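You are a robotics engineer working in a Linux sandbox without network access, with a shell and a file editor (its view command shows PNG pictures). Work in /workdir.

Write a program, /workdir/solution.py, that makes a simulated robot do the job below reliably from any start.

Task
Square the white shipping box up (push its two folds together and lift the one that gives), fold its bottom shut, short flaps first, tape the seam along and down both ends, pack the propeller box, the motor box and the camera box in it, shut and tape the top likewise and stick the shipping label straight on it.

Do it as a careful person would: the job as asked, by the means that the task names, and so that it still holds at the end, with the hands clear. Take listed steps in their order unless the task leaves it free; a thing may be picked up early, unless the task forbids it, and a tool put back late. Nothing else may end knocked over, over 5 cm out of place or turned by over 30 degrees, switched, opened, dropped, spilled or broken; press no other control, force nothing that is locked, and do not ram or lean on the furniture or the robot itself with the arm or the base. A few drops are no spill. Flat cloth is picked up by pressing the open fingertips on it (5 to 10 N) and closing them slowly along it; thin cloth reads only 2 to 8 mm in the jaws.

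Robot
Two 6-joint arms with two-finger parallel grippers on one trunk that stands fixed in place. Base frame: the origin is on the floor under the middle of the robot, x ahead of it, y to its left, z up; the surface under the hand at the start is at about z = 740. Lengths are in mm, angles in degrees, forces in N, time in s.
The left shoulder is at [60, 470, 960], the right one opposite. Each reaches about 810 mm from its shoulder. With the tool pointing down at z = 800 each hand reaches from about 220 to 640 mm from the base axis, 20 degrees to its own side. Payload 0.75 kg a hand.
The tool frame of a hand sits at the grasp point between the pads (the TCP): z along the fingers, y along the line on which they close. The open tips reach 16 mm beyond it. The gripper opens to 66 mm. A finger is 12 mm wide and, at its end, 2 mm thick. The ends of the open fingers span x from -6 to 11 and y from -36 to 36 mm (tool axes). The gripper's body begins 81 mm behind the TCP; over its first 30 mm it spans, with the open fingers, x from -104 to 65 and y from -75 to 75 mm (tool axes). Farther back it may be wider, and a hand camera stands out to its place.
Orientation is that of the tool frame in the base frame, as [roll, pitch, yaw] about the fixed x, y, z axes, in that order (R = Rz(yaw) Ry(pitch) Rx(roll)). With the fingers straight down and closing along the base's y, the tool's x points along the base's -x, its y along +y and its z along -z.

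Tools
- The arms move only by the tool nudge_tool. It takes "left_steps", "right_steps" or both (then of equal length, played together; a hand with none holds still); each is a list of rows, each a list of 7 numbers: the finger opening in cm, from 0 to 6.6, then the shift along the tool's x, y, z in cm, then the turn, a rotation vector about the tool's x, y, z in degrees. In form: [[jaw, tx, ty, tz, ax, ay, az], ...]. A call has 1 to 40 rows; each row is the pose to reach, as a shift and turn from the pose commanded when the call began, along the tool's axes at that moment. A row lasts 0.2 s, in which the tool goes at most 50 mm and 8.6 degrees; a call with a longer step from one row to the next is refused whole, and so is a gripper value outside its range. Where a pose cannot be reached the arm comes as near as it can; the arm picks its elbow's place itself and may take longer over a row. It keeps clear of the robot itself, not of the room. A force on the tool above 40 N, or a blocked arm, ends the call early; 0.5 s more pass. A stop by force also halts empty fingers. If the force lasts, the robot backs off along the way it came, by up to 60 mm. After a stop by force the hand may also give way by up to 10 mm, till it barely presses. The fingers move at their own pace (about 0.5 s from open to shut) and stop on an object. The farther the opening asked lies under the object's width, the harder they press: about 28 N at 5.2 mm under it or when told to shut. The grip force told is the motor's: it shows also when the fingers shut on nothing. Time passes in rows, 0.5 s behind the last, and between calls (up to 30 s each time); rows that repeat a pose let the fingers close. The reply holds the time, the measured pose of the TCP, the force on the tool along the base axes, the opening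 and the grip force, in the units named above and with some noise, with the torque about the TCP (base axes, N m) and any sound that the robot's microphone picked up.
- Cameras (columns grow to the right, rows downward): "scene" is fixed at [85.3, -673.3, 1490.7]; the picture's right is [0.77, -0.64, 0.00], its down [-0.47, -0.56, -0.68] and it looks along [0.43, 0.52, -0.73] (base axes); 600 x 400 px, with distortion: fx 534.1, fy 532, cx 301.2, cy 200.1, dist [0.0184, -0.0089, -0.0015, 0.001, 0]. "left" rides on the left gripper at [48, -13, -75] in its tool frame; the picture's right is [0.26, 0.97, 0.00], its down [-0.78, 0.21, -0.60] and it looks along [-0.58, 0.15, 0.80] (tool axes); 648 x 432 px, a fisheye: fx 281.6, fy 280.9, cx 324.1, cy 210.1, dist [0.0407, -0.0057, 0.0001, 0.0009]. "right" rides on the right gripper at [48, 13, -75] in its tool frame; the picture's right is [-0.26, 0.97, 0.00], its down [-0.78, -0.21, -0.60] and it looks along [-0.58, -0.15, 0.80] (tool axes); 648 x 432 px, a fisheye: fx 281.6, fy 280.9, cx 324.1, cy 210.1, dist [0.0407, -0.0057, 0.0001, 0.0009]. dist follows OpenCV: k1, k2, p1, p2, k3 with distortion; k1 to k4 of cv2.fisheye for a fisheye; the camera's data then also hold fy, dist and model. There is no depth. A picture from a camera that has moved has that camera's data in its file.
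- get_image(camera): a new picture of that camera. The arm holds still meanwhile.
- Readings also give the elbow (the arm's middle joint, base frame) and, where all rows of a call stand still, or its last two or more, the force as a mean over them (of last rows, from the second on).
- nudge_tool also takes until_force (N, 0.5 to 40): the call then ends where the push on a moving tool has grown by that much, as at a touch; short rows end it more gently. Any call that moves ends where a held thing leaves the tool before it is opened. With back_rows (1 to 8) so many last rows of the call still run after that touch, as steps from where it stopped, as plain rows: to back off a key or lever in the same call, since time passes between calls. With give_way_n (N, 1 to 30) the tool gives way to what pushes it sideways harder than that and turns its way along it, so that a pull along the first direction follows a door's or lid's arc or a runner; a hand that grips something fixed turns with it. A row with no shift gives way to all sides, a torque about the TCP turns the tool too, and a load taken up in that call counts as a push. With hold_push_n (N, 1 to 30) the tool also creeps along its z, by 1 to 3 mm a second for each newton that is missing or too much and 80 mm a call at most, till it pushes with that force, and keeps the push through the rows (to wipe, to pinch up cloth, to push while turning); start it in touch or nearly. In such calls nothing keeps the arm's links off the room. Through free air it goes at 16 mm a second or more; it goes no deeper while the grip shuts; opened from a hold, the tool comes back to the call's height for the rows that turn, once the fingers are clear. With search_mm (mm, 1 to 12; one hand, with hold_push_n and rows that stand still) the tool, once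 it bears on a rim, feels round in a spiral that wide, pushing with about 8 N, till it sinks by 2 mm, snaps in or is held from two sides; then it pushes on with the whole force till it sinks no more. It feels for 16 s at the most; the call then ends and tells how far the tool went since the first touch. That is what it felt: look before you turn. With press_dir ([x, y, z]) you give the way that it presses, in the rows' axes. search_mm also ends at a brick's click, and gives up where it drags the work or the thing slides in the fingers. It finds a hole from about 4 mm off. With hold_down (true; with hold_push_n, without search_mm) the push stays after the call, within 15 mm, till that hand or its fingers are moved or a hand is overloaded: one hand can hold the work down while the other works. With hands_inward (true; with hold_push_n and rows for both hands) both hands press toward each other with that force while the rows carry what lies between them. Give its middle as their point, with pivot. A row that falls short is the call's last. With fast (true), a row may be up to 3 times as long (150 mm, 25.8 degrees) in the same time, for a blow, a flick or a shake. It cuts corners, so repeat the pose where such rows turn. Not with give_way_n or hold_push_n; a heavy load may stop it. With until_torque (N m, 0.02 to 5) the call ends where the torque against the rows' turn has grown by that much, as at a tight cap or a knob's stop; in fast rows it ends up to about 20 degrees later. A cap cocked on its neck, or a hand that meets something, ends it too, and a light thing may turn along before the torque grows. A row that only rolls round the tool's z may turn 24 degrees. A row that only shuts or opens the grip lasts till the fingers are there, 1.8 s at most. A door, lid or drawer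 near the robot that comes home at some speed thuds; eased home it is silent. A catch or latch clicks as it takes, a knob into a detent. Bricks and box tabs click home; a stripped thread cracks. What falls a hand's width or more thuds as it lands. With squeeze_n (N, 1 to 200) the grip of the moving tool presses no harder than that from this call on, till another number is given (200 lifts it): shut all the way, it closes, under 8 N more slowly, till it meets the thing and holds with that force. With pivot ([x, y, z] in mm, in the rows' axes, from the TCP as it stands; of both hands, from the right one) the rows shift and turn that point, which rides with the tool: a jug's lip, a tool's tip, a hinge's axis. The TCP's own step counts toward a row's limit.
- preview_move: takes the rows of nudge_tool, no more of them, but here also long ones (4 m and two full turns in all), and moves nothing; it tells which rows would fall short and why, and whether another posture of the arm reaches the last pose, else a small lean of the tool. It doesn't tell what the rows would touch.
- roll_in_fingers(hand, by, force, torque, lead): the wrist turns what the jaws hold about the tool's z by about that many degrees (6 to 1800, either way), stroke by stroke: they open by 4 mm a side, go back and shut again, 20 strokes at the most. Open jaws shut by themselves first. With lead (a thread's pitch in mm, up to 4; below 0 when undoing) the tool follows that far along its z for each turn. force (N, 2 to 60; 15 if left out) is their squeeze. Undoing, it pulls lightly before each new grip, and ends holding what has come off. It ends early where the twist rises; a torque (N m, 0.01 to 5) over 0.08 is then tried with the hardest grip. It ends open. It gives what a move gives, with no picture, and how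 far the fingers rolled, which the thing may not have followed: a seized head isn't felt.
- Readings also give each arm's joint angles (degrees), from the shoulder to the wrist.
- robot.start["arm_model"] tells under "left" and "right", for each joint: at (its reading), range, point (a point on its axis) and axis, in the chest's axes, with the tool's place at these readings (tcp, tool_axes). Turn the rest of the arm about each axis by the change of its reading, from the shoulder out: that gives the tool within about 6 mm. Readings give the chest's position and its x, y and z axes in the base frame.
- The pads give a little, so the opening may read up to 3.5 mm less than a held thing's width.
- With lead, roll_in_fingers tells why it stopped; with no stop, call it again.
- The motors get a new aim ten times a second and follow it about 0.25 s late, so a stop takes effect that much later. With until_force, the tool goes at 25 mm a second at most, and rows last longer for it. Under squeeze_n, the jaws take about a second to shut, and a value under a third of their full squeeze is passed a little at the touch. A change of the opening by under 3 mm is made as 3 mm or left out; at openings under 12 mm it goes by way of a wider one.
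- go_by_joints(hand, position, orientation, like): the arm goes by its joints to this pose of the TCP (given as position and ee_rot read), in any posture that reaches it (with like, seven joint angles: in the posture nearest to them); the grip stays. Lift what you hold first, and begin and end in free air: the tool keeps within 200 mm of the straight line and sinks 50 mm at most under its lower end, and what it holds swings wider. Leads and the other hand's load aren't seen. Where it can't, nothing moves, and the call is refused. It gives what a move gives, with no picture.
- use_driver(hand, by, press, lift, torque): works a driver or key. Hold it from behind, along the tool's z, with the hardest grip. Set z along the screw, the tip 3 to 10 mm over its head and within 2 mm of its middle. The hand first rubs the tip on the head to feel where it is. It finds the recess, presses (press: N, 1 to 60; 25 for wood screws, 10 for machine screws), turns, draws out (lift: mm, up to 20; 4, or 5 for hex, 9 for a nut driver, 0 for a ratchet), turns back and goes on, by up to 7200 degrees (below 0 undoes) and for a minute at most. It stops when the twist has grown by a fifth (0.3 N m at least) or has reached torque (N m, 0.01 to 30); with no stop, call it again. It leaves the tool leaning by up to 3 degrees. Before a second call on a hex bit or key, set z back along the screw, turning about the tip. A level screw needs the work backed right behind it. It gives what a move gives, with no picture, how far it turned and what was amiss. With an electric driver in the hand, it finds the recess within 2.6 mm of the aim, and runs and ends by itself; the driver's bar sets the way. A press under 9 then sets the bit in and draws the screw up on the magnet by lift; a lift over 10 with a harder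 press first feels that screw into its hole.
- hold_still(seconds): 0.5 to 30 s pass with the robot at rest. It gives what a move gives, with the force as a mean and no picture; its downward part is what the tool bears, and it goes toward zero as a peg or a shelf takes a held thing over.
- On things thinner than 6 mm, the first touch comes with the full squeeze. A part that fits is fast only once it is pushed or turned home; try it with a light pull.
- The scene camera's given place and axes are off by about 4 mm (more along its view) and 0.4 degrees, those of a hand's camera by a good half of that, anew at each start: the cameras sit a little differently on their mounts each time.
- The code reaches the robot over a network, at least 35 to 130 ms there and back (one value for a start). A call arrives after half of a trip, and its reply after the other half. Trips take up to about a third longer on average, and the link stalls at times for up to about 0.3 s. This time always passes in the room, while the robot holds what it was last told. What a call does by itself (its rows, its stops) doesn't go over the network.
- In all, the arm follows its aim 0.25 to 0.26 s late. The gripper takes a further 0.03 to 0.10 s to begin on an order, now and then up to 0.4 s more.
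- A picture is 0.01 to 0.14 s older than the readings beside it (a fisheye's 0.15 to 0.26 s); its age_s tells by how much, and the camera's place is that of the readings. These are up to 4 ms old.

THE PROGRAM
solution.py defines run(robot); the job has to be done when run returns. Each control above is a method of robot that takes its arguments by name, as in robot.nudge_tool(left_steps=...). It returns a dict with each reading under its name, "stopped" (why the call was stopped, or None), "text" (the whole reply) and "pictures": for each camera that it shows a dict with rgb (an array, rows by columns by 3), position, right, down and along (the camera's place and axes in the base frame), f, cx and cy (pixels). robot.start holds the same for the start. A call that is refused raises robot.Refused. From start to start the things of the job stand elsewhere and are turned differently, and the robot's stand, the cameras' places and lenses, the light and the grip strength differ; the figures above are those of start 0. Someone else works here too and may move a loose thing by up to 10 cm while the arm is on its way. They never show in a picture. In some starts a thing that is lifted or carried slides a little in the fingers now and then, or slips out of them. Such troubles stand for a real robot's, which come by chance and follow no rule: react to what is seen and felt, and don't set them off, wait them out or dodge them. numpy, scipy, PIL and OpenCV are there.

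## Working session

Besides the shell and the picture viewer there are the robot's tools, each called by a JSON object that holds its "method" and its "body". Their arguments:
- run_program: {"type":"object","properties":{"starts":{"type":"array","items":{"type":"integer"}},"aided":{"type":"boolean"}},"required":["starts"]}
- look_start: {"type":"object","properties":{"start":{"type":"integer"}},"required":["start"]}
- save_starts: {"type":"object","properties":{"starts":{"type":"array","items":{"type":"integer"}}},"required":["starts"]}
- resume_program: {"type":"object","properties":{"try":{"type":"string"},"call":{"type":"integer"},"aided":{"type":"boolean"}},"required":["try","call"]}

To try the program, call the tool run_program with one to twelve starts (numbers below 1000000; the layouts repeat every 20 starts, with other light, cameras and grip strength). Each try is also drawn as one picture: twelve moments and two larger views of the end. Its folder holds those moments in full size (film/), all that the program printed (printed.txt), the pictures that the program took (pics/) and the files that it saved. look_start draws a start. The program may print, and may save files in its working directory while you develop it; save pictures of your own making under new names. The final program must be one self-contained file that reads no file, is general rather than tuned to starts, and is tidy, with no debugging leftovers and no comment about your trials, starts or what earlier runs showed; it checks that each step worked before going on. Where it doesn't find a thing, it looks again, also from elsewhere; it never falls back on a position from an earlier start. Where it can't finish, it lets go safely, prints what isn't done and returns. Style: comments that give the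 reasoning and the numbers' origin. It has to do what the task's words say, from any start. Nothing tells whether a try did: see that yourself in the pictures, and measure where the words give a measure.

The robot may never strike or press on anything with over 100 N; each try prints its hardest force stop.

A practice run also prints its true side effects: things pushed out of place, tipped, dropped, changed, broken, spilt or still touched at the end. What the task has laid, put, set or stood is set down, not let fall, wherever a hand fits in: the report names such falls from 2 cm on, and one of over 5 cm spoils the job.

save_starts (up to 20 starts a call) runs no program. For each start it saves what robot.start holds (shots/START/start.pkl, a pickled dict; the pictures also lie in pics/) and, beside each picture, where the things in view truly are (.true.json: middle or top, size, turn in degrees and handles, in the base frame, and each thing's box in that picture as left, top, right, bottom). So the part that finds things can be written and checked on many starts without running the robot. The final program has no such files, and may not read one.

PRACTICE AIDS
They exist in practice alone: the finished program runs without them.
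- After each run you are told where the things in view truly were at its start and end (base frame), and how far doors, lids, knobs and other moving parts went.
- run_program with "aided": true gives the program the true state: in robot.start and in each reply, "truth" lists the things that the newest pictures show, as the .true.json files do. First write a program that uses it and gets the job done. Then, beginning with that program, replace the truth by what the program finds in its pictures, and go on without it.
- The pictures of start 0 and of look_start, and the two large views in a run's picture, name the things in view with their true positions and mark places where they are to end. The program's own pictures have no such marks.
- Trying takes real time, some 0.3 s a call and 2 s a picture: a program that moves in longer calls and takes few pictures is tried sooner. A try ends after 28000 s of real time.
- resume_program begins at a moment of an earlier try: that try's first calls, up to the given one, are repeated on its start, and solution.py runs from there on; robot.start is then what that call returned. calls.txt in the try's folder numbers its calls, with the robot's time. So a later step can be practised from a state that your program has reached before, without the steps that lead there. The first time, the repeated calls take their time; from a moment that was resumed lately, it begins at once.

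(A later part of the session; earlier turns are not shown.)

```bash
cd /workdir; ls; ls final src tools; cat b.sh; wc -l final/*.py
```

```text
__pycache__
b.sh
final
pics
runs
shots
solution.py
src
start0
tools
v
final:
1geo.py
2bot.py
3plan.py
4see.py
5things.py

src:
acts0.py
acts1.py
acts2.py
bot.py
cal_known.py
dev0.py
dev1.py
dev2.py
e1.py
e10.py
e11.py
e12.py
e13.py
e14.py
e15.py
e16.py
e17.py
e18.py
e19.py
e2.py
e20.py
e21.py
e22.py
e23.py
e24.py
e25.py
e26.py
e27.py
e28.py
e29.py
e3.py
e30.py
e31.py
e32.py
e33.py
e34.py
e35.py
e36.py
e37.py
e38.py
e39.py
e4.py
e40.py
e41.py
e42.py
e5.py
e6.py
e7.py
e8.py
e9.py
geo.py
gun0.py
plan.py
see.py
tapex.py
things.py

tools:
an1.py
an2.py
an3.py
an4.py
an5.py
an6.py
an7.py
an8.py
an9.py
col.py
common.py
crop.sh
design.py
dry.py
flip.py
flip2.py
flip3.py
fr1.py
fr2.py
fr3.py
fr4.py
gunlog.py
last.sh
lay.py
maps.py
mont.py
plot.py
pr.sh
reach.py
sv.py
sv2.py
sv3.py
sv4.py
sv5.py
sv6.py
tab.py
#!/bin/bash
cd /workdir; cat "$@" > solution.py; python3 -m py_compile solution.py && echo built $(wc -l < solution.py)
  186 final/1geo.py
  185 final/2bot.py
  244 final/3plan.py
  276 final/4see.py
  177 final/5things.py
 1068 total
```

```bash
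cd /workdir; cat final/1geo.py final/2bot.py
```

```text
"""Squares up the flat shipping box, shuts and tapes its bottom, packs it, shuts and tapes its top and labels it.

Lengths are in mm, angles in degrees, forces in N. Poses are 4 x 4 matrices in the base frame.
"""
import copy
import itertools

import cv2
import numpy as np
from scipy.spatial.transform import Rotation

X, Y, Z = np.eye(3)
HANDS = ("left", "right")
TABLE = 740.0


class Hindered(Exception):
    """A motion could not be made as planned. The step looks again and has another try."""


class GiveUp(Exception):
    """A step cannot be done."""


class Unknown:
    """Numbers that the pictures have to tell, with what is expected of them beforehand and how surely."""

    def __init__(self, spread, value=0.0):
        self.spread = np.array(spread, float)
        self.expect(value)

    def expect(self, value):
        self.value = np.zeros(len(self.spread)) + value
        self.expected = self.value.copy()


# ---------------------------------------------------------------------------------------------------------------
# Geometry


def vec(*v):
    return np.array(v, float)


def unit(v):
    v = np.asarray(v, float)
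    return v / np.linalg.norm(v)


def sin(deg):
    return np.sin(np.radians(deg))


def cos(deg):
    return np.cos(np.radians(deg))


def rx(deg):
    c, s = cos(deg), sin(deg)
    return np.array([[1, 0, 0], [0, c, -s], [0, s, c]])


def ry(deg):
    c, s = cos(deg), sin(deg)
    return np.array([[c, 0, s], [0, 1, 0], [-s, 0, c]])


def rz(deg):
    c, s = cos(deg), sin(deg)
    return np.array([[c, -s, 0], [s, c, 0], [0, 0, 1]])


def rotv(v):
    """Rotation matrix of a rotation vector."""
    return cv2.Rodrigues(np.radians(np.asarray(v, float)))[0]


def logr(R):
    return Rotation.from_matrix(R).as_rotvec(degrees=True)


def pose(p=(0, 0, 0), R=None):
    T = np.eye(4)
    T[:3, 3] = p
    if R is not None:
        T[:3, :3] = R
    return T


def nudged(v):
    """The pose of a shift and a rotation vector."""
    return pose(v[:3], rotv(v[3:6]))


def shifted(T, d):
    return pose(T[:3, 3] + np.asarray(d, float), T[:3, :3])


def inv(T):
    return pose(-T[:3, :3].T @ T[:3, 3], T[:3, :3].T)


def apply(T, points):
    return np.asarray(points, float) @ T[:3, :3].T + T[:3, 3]


def axes_zx(z, x):
    """Axes with that z and with x as near to `x` as can be."""
    z = unit(z)
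    x = unit(np.asarray(x, float) - z * np.dot(x, z))
    return np.array([x, [z[1] * x[2] - z[2] * x[1], z[2] * x[0] - z[0] * x[2], z[0] * x[1] - z[1] * x[0]], z]).T


def blend(A, B, s):
    return pose(A[:3, 3] + s * (B[:3, 3] - A[:3, 3]), A[:3, :3] @ rotv(s * logr(A[:3, :3].T @ B[:3, :3])))


def gap(A, B):
    """Distance and angle between two poses."""
    cosine = (np.sum(A[:3, :3] * B[:3, :3]) - 1) / 2
    return np.linalg.norm(A[:3, 3] - B[:3, 3]), np.degrees(np.arccos(np.clip(cosine, -1, 1)))


def wrap(angle, period=360.0):
    return (angle + period / 2) % period - period / 2


def heading(v):
    return np.degrees(np.arctan2(v[1], v[0]))


def lean(azimuth, angle):
    """The direction that points down, swung by `angle` toward `azimuth`."""
    return rz(azimuth) @ vec(sin(angle), 0, -cos(angle))


def tip_at(point, z, x, across=3.5):
    """Tool pose with the fingers' end at `point`. That end spans x from -2 to 9; `across` picks the place on it."""
    R = axes_zx(z, x)
    return pose(np.asarray(point, float) - R @ [across, 0, 16], R)


# ---------------------------------------------------------------------------------------------------------------
# The arms

# Link lengths as they follow from robot.start["arm_model"]; the left arm is the right one's mirror.
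SHOULDER = {"left": vec(60, 470, 960), "right": vec(60, -470, 960)}
MIRROR = {"left": vec(-1, 1, 1, -1, 1, -1), "right": np.ones(6)}
UPPER, FORE, HAND = vec(59.55, 0, 300), 300.0, 199.7
# The joints' ranges less a reserve for sag, friction and zero errors; elbow and wrist stay clear of being straight.
Q_MIN, Q_MAX = vec(-120, -95, 22, -168, 10, -168), vec(120, 68, 168, 168, 121, 168)


def chain(hand, q):
    """Tool pose, and a point on and the direction of each joint's axis."""
    R1 = rz(q[0])
    R2 = R1 @ ry(q[1])
    R3 = R2 @ ry(q[2])
    R4 = R3 @ rz(q[3])
    R6 = R4 @ ry(q[4]) @ rz(q[5])
    s = SHOULDER[hand]
    e = s + R2 @ UPPER
    w = e + R3[:, 2] * FORE
    return (pose(w + R6[:, 2] * HAND, R6), np.array([s, s, e, w, w, w]),
            np.array([Z, R1[:, 1], R1[:, 1], R3[:, 2], R4[:, 1], R6[:, 2]]))


def fk(hand, q):
    return chain(hand, q)[0]


def ik(hand, T, flipped=False):
    """Elbow-up joint angles for a tool pose. The wrist bends one way only, so no path crosses its singularity."""
    w = T[:3, 3] - T[:3, 2] * HAND - SHOULDER[hand]
    q1 = np.degrees(np.arctan2(w[1], w[0]))
    d, a = np.linalg.norm(w), np.linalg.norm(UPPER)
    bend = np.arccos(np.clip((d * d - a * a - FORE ** 2) / (2 * a * FORE), -1, 1))
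    lean = np.arctan2(np.hypot(w[0], w[1]), w[2]) - np.arctan2(FORE * np.sin(bend), a + FORE * np.cos(bend))
    off = np.arctan2(UPPER[0], UPPER[2])
    q2, q3 = np.degrees(lean - off), np.degrees(bend + off)
    W = (rz(q1) @ ry(q2 + q3)).T @ T[:3, :3]
    sign = -1 if flipped else 1
    q4 = np.degrees(np.arctan2(sign * W[1, 2], sign * W[0, 2]))
    q5 = sign * np.degrees(np.arccos(np.clip(W[2, 2], -1, 1)))
    V = (rz(q4) @ ry(q5)).T @ W
    return vec(q1, q2, q3, q4, q5, np.degrees(np.arctan2(V[1, 0], V[0, 0])))


# A joint comes to rest short of its command: by its friction in the way it last turned, and by what its soft
# drive yields to a torque. Both were measured on the arms (degrees; degrees per N m).
FRICTION = vec(0.15, 0.5, 0.42, 0.19, 0.26, 0.2)
FRICTION_PER_NM = vec(0, 0.088, 0, 0, 0, 0)
YIELD_PER_NM = vec(0.3, 0.205, 0.085, 0.54, 0.25, 1.1)
OPEN = 66.0


def joint_torques(points, axes, at, force, last=5):
    """Torques (N m) that a force at a point puts on the joints up to `last`."""
    torques = np.einsum("ij,ij->i", np.cross(at - points, force), axes) / 1000
    torques[last + 1:] = 0
    return torques


class Arm:
    """One arm. `q` are its joints as read; poses are true ones, corrected by the errors that the pictures showed."""

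    def __init__(self, hand):
        self.hand = hand
        # Zero errors of the six joints, then the shift and the tilt of the arm's foot (it dips a little forward).
        self.errors = Unknown([1, 1, 1, 3, 3, 3, 4, 4, 3, 0.3, 0.3], [0] * 9 + [0.1, 0.4])
        self.q = self.told = self.opening = self.cmd = self.goal = self.held = None
        self.way, self.trim, self.push = np.zeros(6), np.zeros(6), np.zeros(3)
        self.jaw = OPEN

    def read(self, reply):
        h = self.hand
        self.told = pose(reply[h + "_position"], Rotation.from_euler("xyz", reply[h + "_ee_rot"], degrees=True).as_matrix())
        self.q = ik(h, self.told, flipped=reply[h + "_joint angles"][5] < 0)
        self.opening = reply[h + "_finger_gap"]

    def foot(self):
        errors, shoulder = self.errors.value, SHOULDER[self.hand]
        R = rotv([errors[9], errors[10], 0])
        return pose(shoulder + errors[6:9] - R @ shoulder, R)

    def pose_at(self, q):
        return self.foot() @ fk(self.hand, q + self.errors.value[:6])

    def joints_at(self, T):
        return ik(self.hand, inv(self.foot()) @ T) - self.errors.value[:6]

    @property
    def pose(self):
        return self.pose_at(self.q)

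    def command(self, q, before, push):
        """The pose to command so that the joints come from `before` to q and press with `push` there."""
        self.way = np.where(np.abs(q - before) > 0.03, np.sign(q - before), self.way)
        T, points, axes = chain(self.hand, q)
        weights = [((points[1] + points[2]) / 2, 0.8, 1), ((points[2] + points[3]) / 2, 0.7, 2), (apply(T, [-12, 0, -110]), 0.9, 5)]
        tip = apply(T, [3.5, 0, 16])
        if self.held:
            weights.append((apply(T @ self.held.in_hand, self.held.middle), self.held.mass, 5))
            tip = apply(T @ self.held.in_hand, self.held.tip)
        torque = sum(joint_torques(points, axes, at, -9.81 * kg * Z, last) for at, kg, last in weights)
        torque -= joint_torques(points, axes, tip, push)
        friction = FRICTION + FRICTION_PER_NM * np.abs(torque)
        return fk(self.hand, q + self.way * friction - YIELD_PER_NM * torque + self.trim)


def subdivide(starts, paths, step, turn):
    """Cuts the hands' paths alike into pieces of at most `step` mm and `turn` degrees."""
    before, rows = dict(starts), {h: [] for h in paths}
    for k in range(len(next(iter(paths.values())))):
        n = max(int(np.ceil(max(np.array(gap(before[h], paths[h][k])) / [step, turn]) - 1e-3)) for h in paths) or 1
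        for h in paths:
            rows[h] += [blend(before[h], paths[h][k], (i + 1) / n) for i in range(n)]
            before[h] = paths[h][k]
    return rows


def as_lists(poses):
    return {h: p if isinstance(p, list) else [p] for h, p in poses.items()}


class Bot:
    """Moves the soft arms to true poses, and presses with them by commanding what the wanted force will bend them."""

    def __init__(self, robot):
        self.robot = robot
        self.arms = {h: Arm(h) for h in HANDS}
        self.read(robot.start)

    def read(self, reply):
        self.reply = reply
        for arm in self.arms.values():
            arm.read(reply)

    def take_over(self, *hands):
        """Rows count from the commanded pose, which no reading tells: command one that holds the arm where it is."""
        for h in hands:
            arm = self.arms[h]
            arm.way, arm.trim = np.zeros(6), np.zeros(6)
            arm.cmd = arm.command(arm.q, arm.q, arm.push)
            try:
                self.read(self.robot.go_by_joints(
                    hand=h, position=arm.cmd[:3, 3].tolist(), like=np.insert(arm.q * MIRROR[h], 2, 0).tolist(),
                    orientation=Rotation.from_matrix(arm.cmd[:3, :3]).as_euler("xyz", degrees=True).tolist()))
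            except self.robot.Refused:
                arm.cmd = arm.told
            arm.goal = arm.pose

    def send(self, commands, wait):
        """Plays commanded poses and then `wait` rows at rest. Gives the reason if the robot stopped on the way."""
        rows = subdivide({h: self.arms[h].cmd for h in commands}, commands, 49, 8.5)
        rows = {h: r + r[-1:] * wait for h, r in rows.items()}
        for first in range(0, len(next(iter(rows.values()))), 40):
            steps = {}
            for h in rows:
                arm, part = self.arms[h], rows[h][first:first + 40]
                shifts = [inv(arm.cmd) @ T for T in part]
                steps[h + "_steps"] = [[arm.jaw / 10, *(D[:3, 3] / 10).tolist(), *logr(D[:3, :3]).tolist()] for D in shifts]
                arm.cmd = part[-1]
            self.read(self.robot.nudge_tool(**steps))
            stopped = self.reply["stopped"]
            if stopped:
                self.take_over(*rows)
                return stopped
        return None

    def follow(self, joint_rows, push=None, wait=1):
        """Takes the arms through rows of joint angles; `push` is reached within the first three rows.

        The force is reckoned from the motors, and friction alone can trip its stop: then the rest goes at half speed.
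        """
        for _ in range(3):
            commands = {}
            for h, rows in joint_rows.items():
                arm, wanted = self.arms[h], np.asarray((push or {}).get(h, np.zeros(3)), float)
                before, commands[h] = arm.q, []
                for k, q in enumerate(rows):
                    share = min(1.0, (k + 1) / min(3, len(rows)))
                    commands[h].append(arm.command(q, before, arm.push + share * (wanted - arm.push)))
                    before = np.where(np.abs(q - before) > 0.03, q, before)
                arm.goal, arm.push = arm.pose_at(rows[-1]), wanted
            stopped = self.send(commands, wait)
            for arm in self.arms.values():
                if arm.held and arm.opening < arm.held.width - 8:
                    raise Hindered(f"the {arm.held.name} has left the fingers")
            if not stopped:
                return
            if "left the tool" in stopped:
                break
            k = np.argmin(sum(np.abs(np.array(rows) - self.arms[h].q).sum(axis=1) for h, rows in joint_rows.items()))
            rest = {h: [self.arms[h].q] + rows[k:] for h, rows in joint_rows.items()}
            joint_rows = {h: [q for a, b in zip(rows, rows[1:]) for q in ((a + b) / 2, b)] for h, rows in rest.items()}
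        raise Hindered(stopped)

    def move(self, step=25, turn=6, push=None, wait=1, **poses):
        """Moves the hands on straight lines through one pose each, or through lists of as many poses."""
        rows = subdivide({h: self.arms[h].goal for h in poses}, as_lists(poses), step, turn)
        self.follow({h: [self.arms[h].joints_at(T) for T in rows[h]] for h in rows}, push, wait)

    def settle(self, *hands, tolerance=1.0):
        """In free air: trims the commands until the hands are where they were sent. Straight moves keep the trim."""
        for _ in range(5):
            commands = {}
            for h in hands:
                arm = self.arms[h]
                far, turned = gap(arm.pose, arm.goal)
                if far > tolerance or turned > 0.7 * tolerance:
                    q = arm.joints_at(arm.goal)
                    short = q - arm.q
                    arm.trim = np.clip(arm.trim + np.where(short * arm.way > 0, 0.9, 0.4) * short * (np.abs(short) > 0.03), -2, 2)
                    commands[h] = [arm.command(q, arm.q, arm.push)]
            if not commands:
                return
            if self.send(commands, wait=0):
                raise Hindered("a hand met something")

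    def jaws(self, **openings):
        """Sets the openings that the jaws take with the next move."""
        for h, opening in openings.items():
            self.arms[h].jaw = opening

    def grip(self, **openings):
        """Opens or shuts the jaws with the hands still. Card that gives way can stop the call; then it is repeated."""
        self.jaws(**openings)
        for _ in range(2):
            if not self.send({h: [self.arms[h].cmd] for h in openings}, wait=2):
                return
```

```bash
cd /workdir; cat final/3plan.py
```

```text
# ---------------------------------------------------------------------------------------------------------------
# Keeping clear. Things are blocks, the arms and what they hold are balls (x, y, z, radius).


def block(centre, size, R=None):
    return pose(centre, R), np.asarray(size, float) / 2


def moved(T, balls):
    return np.column_stack([apply(T, balls[:, :3]), balls[:, 3]])


def fill(blocks):
    """Balls that fill the blocks."""
    balls = []
    for T, half in blocks:
        r = half.min()
        spots = [np.linspace(r - h, h - r, int(np.ceil((h - r) / max(r, 19))) + 1) for h in half]
        balls += [[*apply(T, p), 1.15 * r] for p in itertools.product(*spots)]
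    return np.array(balls)


class Space:
    def __init__(self, blocks):
        back = np.array([inv(T)[:3] for T, _ in blocks])
        self.axes, self.origins = back[:, :, :3].reshape(-1, 3), back[:, :, 3].reshape(-1, 1)
        self.halves = np.array([half for _, half in blocks]).reshape(-1, 1)

    def gap(self, balls):
        """Least distance of the balls from the blocks; below zero where they overlap."""
        out = (np.abs(self.axes @ balls[:, :3].T + self.origins) - self.halves).reshape(-1, 3, len(balls))
        distance = np.sqrt((np.maximum(out, 0) ** 2).sum(axis=1)) + np.minimum(out.max(axis=1), 0)
        return (distance - balls[:, 3]).min()


# The robot's plate, which overhangs the table, and the mast on it; and the feet of the arms.
BODY = Space([block([-115, 0, 783], [600, 1400, 100]), block([-260, 0, 1300], [150, 200, 1000])])
FEET = Space([block(SHOULDER[h] - 50 * Z, [150, 150, 200]) for h in HANDS])
# Other work lies beyond both ends of the mat; it is low.
NEIGHBOURS = [block([500, 900, TABLE], [1000, 980, 80]), block([500, -1200, TABLE], [1000, 900, 80])]
# In tool axes: the jaws' rail, their motor, the camera, the counterweight on the other side, the wrist; one finger.
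HAND_BALLS = np.array([(0, y, -89, 24) for y in range(-56, 57, 28)] + [
    (-13, 0, -122, 35), (55, 13, -82, 18), (55, -13, -82, 18), (-50, 0, -120, 25), (-97, -22, -118, 30),
    (-97, 22, -118, 30), (-5, 0, -165, 38), (0, 0, -205, 38)], float)
FINGER_BALLS = np.array([(3, 2, 11, 5), (2, 5, -2, 9), (1, 9, -22, 16), (0, 13, -48, 25)], float)
LINK_RADIUS, LINK_BALLS, REACH = 36.0, 11, 603.0


def arm_balls(hand, q, opening, load=None):
    """Balls on upper arm and forearm, then on the hand's body, then on the fingers and on the load (in tool axes)."""
    T, points, _ = chain(hand, q)
    along = np.linspace(0, 1, 7)[:, None]
    links = np.vstack([points[1] + along[2:] * (points[2] - points[1]), points[2] + along[1:] * (points[3] - points[2])])
    finger = FINGER_BALLS + [0, opening / 2, 0, 0]
    local = np.vstack([HAND_BALLS, finger, finger * [1, -1, 1, 1]] + ([] if load is None else [load]))
    return np.vstack([np.column_stack([links, np.full(LINK_BALLS, LINK_RADIUS)]), moved(T, local)])


def true_balls(arm, q, opening, load=None):
    return moved(arm.foot(), arm_balls(arm.hand, q + arm.errors.value[:6], opening, load))


def apart(ours, theirs):
    return (np.linalg.norm(ours[:, None, :3] - theirs[:, :3], axis=2) - ours[:, 3:] - theirs[:, 3]).min()


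def body_gap(arm, q, opening, balls):
    """The robot keeps clear of its body by its readings, so that has to hold both as read and in truth."""
    true = min(BODY.gap(balls), FEET.gap(balls[LINK_BALLS:]))
    return min(true, BODY.gap(arm_balls(arm.hand, q, opening))) if true < 50 else true


class Cramped(Exception):
    """A rehearsed action has too little room."""


class Rehearsal:
    """Takes the same orders as the Mover but moves nothing: it finds the least room (mm) that an action would have."""

    def __init__(self, mover, without, need):
        self.arms, self.need, self.room = mover.arms, need, np.inf
        self.space = mover.space(without)
        self.jaw, self.load = {h: OPEN for h in HANDS}, {h: mover.load(h) for h in HANDS}
        self.at, self.balls, self.swept = {}, {}, []

    def limit(self, room):
        self.room = min(self.room, room)
        if self.room <= self.need:
            raise Cramped

    def visit(self, poses):
        for h, T in poses.items():
            arm = self.arms[h]
            q = arm.joints_at(T)
            stretch = REACH - np.linalg.norm(T[:3, 3] - HAND * T[:3, 2] - SHOULDER[h])
            # A degree of a joint's range counts as 3 mm; the elbow's lower end is taken care of by the stretch.
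            self.limit(min(stretch, 3 * (Q_MAX - q).min(), 3 * np.delete(q - Q_MIN, 2).min()))
            balls = true_balls(arm, q, self.jaw[h], self.load[h])
            body = balls[:LINK_BALLS + len(HAND_BALLS)]
            # The balls stand out beyond the parts by some 5 mm, and fingers and load may well touch the table.
            self.limit(5 + min(self.space.gap(balls), body_gap(arm, q, self.jaw[h], balls), (body[:, 2] - body[:, 3]).min() - TABLE + 10))
            self.at[h], self.balls[h] = T, balls
            self.swept.append(balls)
        if len(self.balls) == 2:
            self.limit(10 + apart(*self.balls.values()))

    def move(self, step=None, turn=None, push=None, wait=None, **poses):
        paths = as_lists(poses)
        count = len(next(iter(paths.values())))
        for k in range(count):
            now = {h: path[k] for h, path in paths.items()}
            if k == count - 1 or any(h not in self.at or max(np.array(gap(self.at[h], T)) / [25, 15]) > 1 for h, T in now.items()):
                self.visit(now)

    def travel(self, **poses):
        self.visit(poses)

    def arrive(self, thing, **poses):
        self.visit(poses)

    def jaws(self, **openings):
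        self.jaw.update(openings)

    grip = jaws

    def hold(self, hand, thing):
        self.load[hand] = moved(inv(self.at[hand]) @ thing.frame(), fill(thing.own_blocks))

    def release(self, hand):
        self.load[hand] = None

    def sweep(self, balls):
        self.limit(min(self.space.gap(balls), BODY.gap(balls)))
        self.swept.append(balls)

    def settle(self, *hands, tolerance=None):
        pass


class Mover(Bot):
    """Adds free travel that keeps clear of the things, of the robot's body and of the other arm."""

    def __init__(self, robot):
        super().__init__(robot)
        self.things, self.unseen = [], []
        self.chance = np.random.default_rng(0)

    def space(self, without=()):
        names = [thing.name for thing in without]
        return Space(NEIGHBOURS + self.unseen + [b for t in self.things if t.name not in names and not t.holder for b in t.blocks()])

    def load(self, hand):
        held = self.arms[hand].held
        return moved(held.in_hand, fill(held.own_blocks)) if held else None

    def balls(self, hand):
        arm = self.arms[hand]
        return true_balls(arm, arm.q, arm.opening, self.load(hand))

    def hold(self, hand, thing):
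        arm = self.arms[hand]
        if arm.opening < thing.width - 8:
            raise Hindered(f"the fingers missed the {thing.name}")
        thing.taken_by(arm)

    def release(self, hand):
        self.arms[hand].held.set_free()

    def sweep(self, balls):
        """Tells a rehearsal what room the box takes as both hands carry it."""

    def rehearse(self, action, *arguments, without=(), need=-np.inf):
        rehearsal = Rehearsal(self, without, need)
        try:
            action(rehearsal, *arguments)
        except Cramped:
            pass
        return rehearsal

    def route(self, hand, goal, margin=22.0):
        """Waypoints in joint space. Near its ends a route need be no clearer than the ends are."""
        arm, space, load = self.arms[hand], self.space(), self.load(hand)
        start, opening, theirs = arm.q, max(arm.opening, arm.jaw), self.balls(HANDS[hand == "left"])
        weights = vec(1, 1, 0.8, 0.35, 0.4, 0.25)

        def length(dq):
            return np.abs(dq * weights).sum(axis=-1)

        def gaps(q):
            balls = true_balls(arm, q, opening, load)
            return vec(space.gap(balls), (balls[:, 2] - balls[:, 3]).min() - TABLE, body_gap(arm, q, opening, balls), apart(balls, theirs) - 12)

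        ends = [(q, gaps(q) - 1.5) for q in (start, goal)]

        def free(a, b):
            n = int(length(b - a) / 2) + 1
            for k in sorted(range(1, n + 1), key=lambda k: k * 0.618 % 1):
                q = a + (b - a) * k / n
                if (gaps(q) < np.minimum(margin, np.min([there + 1.2 * length(q - end) for end, there in ends], axis=0))).any():
                    return False
            return True

        if free(start, goal):
            return [start, goal]
        # Two trees grow toward each other from both ends (RRT-Connect); then the path is cut short.
        low = np.maximum(np.minimum(start, goal) - vec(30, 45, 45, 40, 40, 25), Q_MIN)
        high = np.minimum(np.maximum(start, goal) + vec(30, 15, 45, 40, 40, 25), Q_MAX)
        trees = [[[start]], [[goal]]]
        for count in range(3000):
            grow, meet = trees[count % 2], trees[1 - count % 2]
            sample = self.chance.uniform(low, high)
            near = grow[length(np.array([branch[-1] for branch in grow]) - sample).argmin()]
            new = near[-1] + min(1, self.chance.uniform(3, 40) / length(near[-1] - sample)) * (sample - near[-1])
            if not free(near[-1], new):
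                continue
            grow.append(near + [new])
            mate = meet[length(np.array([branch[-1] for branch in meet]) - new).argmin()]
            if free(new, mate[-1]):
                path = (grow[-1] + mate[::-1])[::-1 if count % 2 else 1]
                for _ in range(30):
                    i, j = sorted(self.chance.choice(len(path) - 1, 2, replace=False))
                    a, b = (path[k] + self.chance.uniform() * (path[k + 1] - path[k]) for k in (i, j))
                    if free(a, b):
                        path = path[:i + 1] + [a, b] + path[j + 1:]
                return path
        raise Hindered(f"no free way for the {hand} arm")

    def travel(self, **poses):
        """Takes the hands to these poses, first the one that the other would not stand in the way of."""
        goals = {h: self.arms[h].joints_at(T) for h, T in poses.items()}
        order = sorted(poses, key=lambda h: -apart(true_balls(self.arms[h], goals[h], OPEN, self.load(h)), self.balls(HANDS[h == "left"])))
        for h in order:
            arm, path = self.arms[h], self.route(h, goals[h])
            fine = [a + (b - a) * s for a, b in zip(path, path[1:]) for s in np.linspace(0, 1, int(2 * np.abs(b - a).max()) + 2)[1:]]
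            step, turn = (25, 5) if arm.held else (40, 7.5)
            rows = [arm.q]
            for q, after in zip(fine, fine[1:]):
                far, turned = gap(fk(h, rows[-1]), fk(h, after))
                if far > step or turned > turn or np.abs(after - rows[-1]).max() > 9:
                    rows.append(q)
            arm.trim = np.zeros(6)
            self.follow({h: rows[1:] + [goals[h]]})
```

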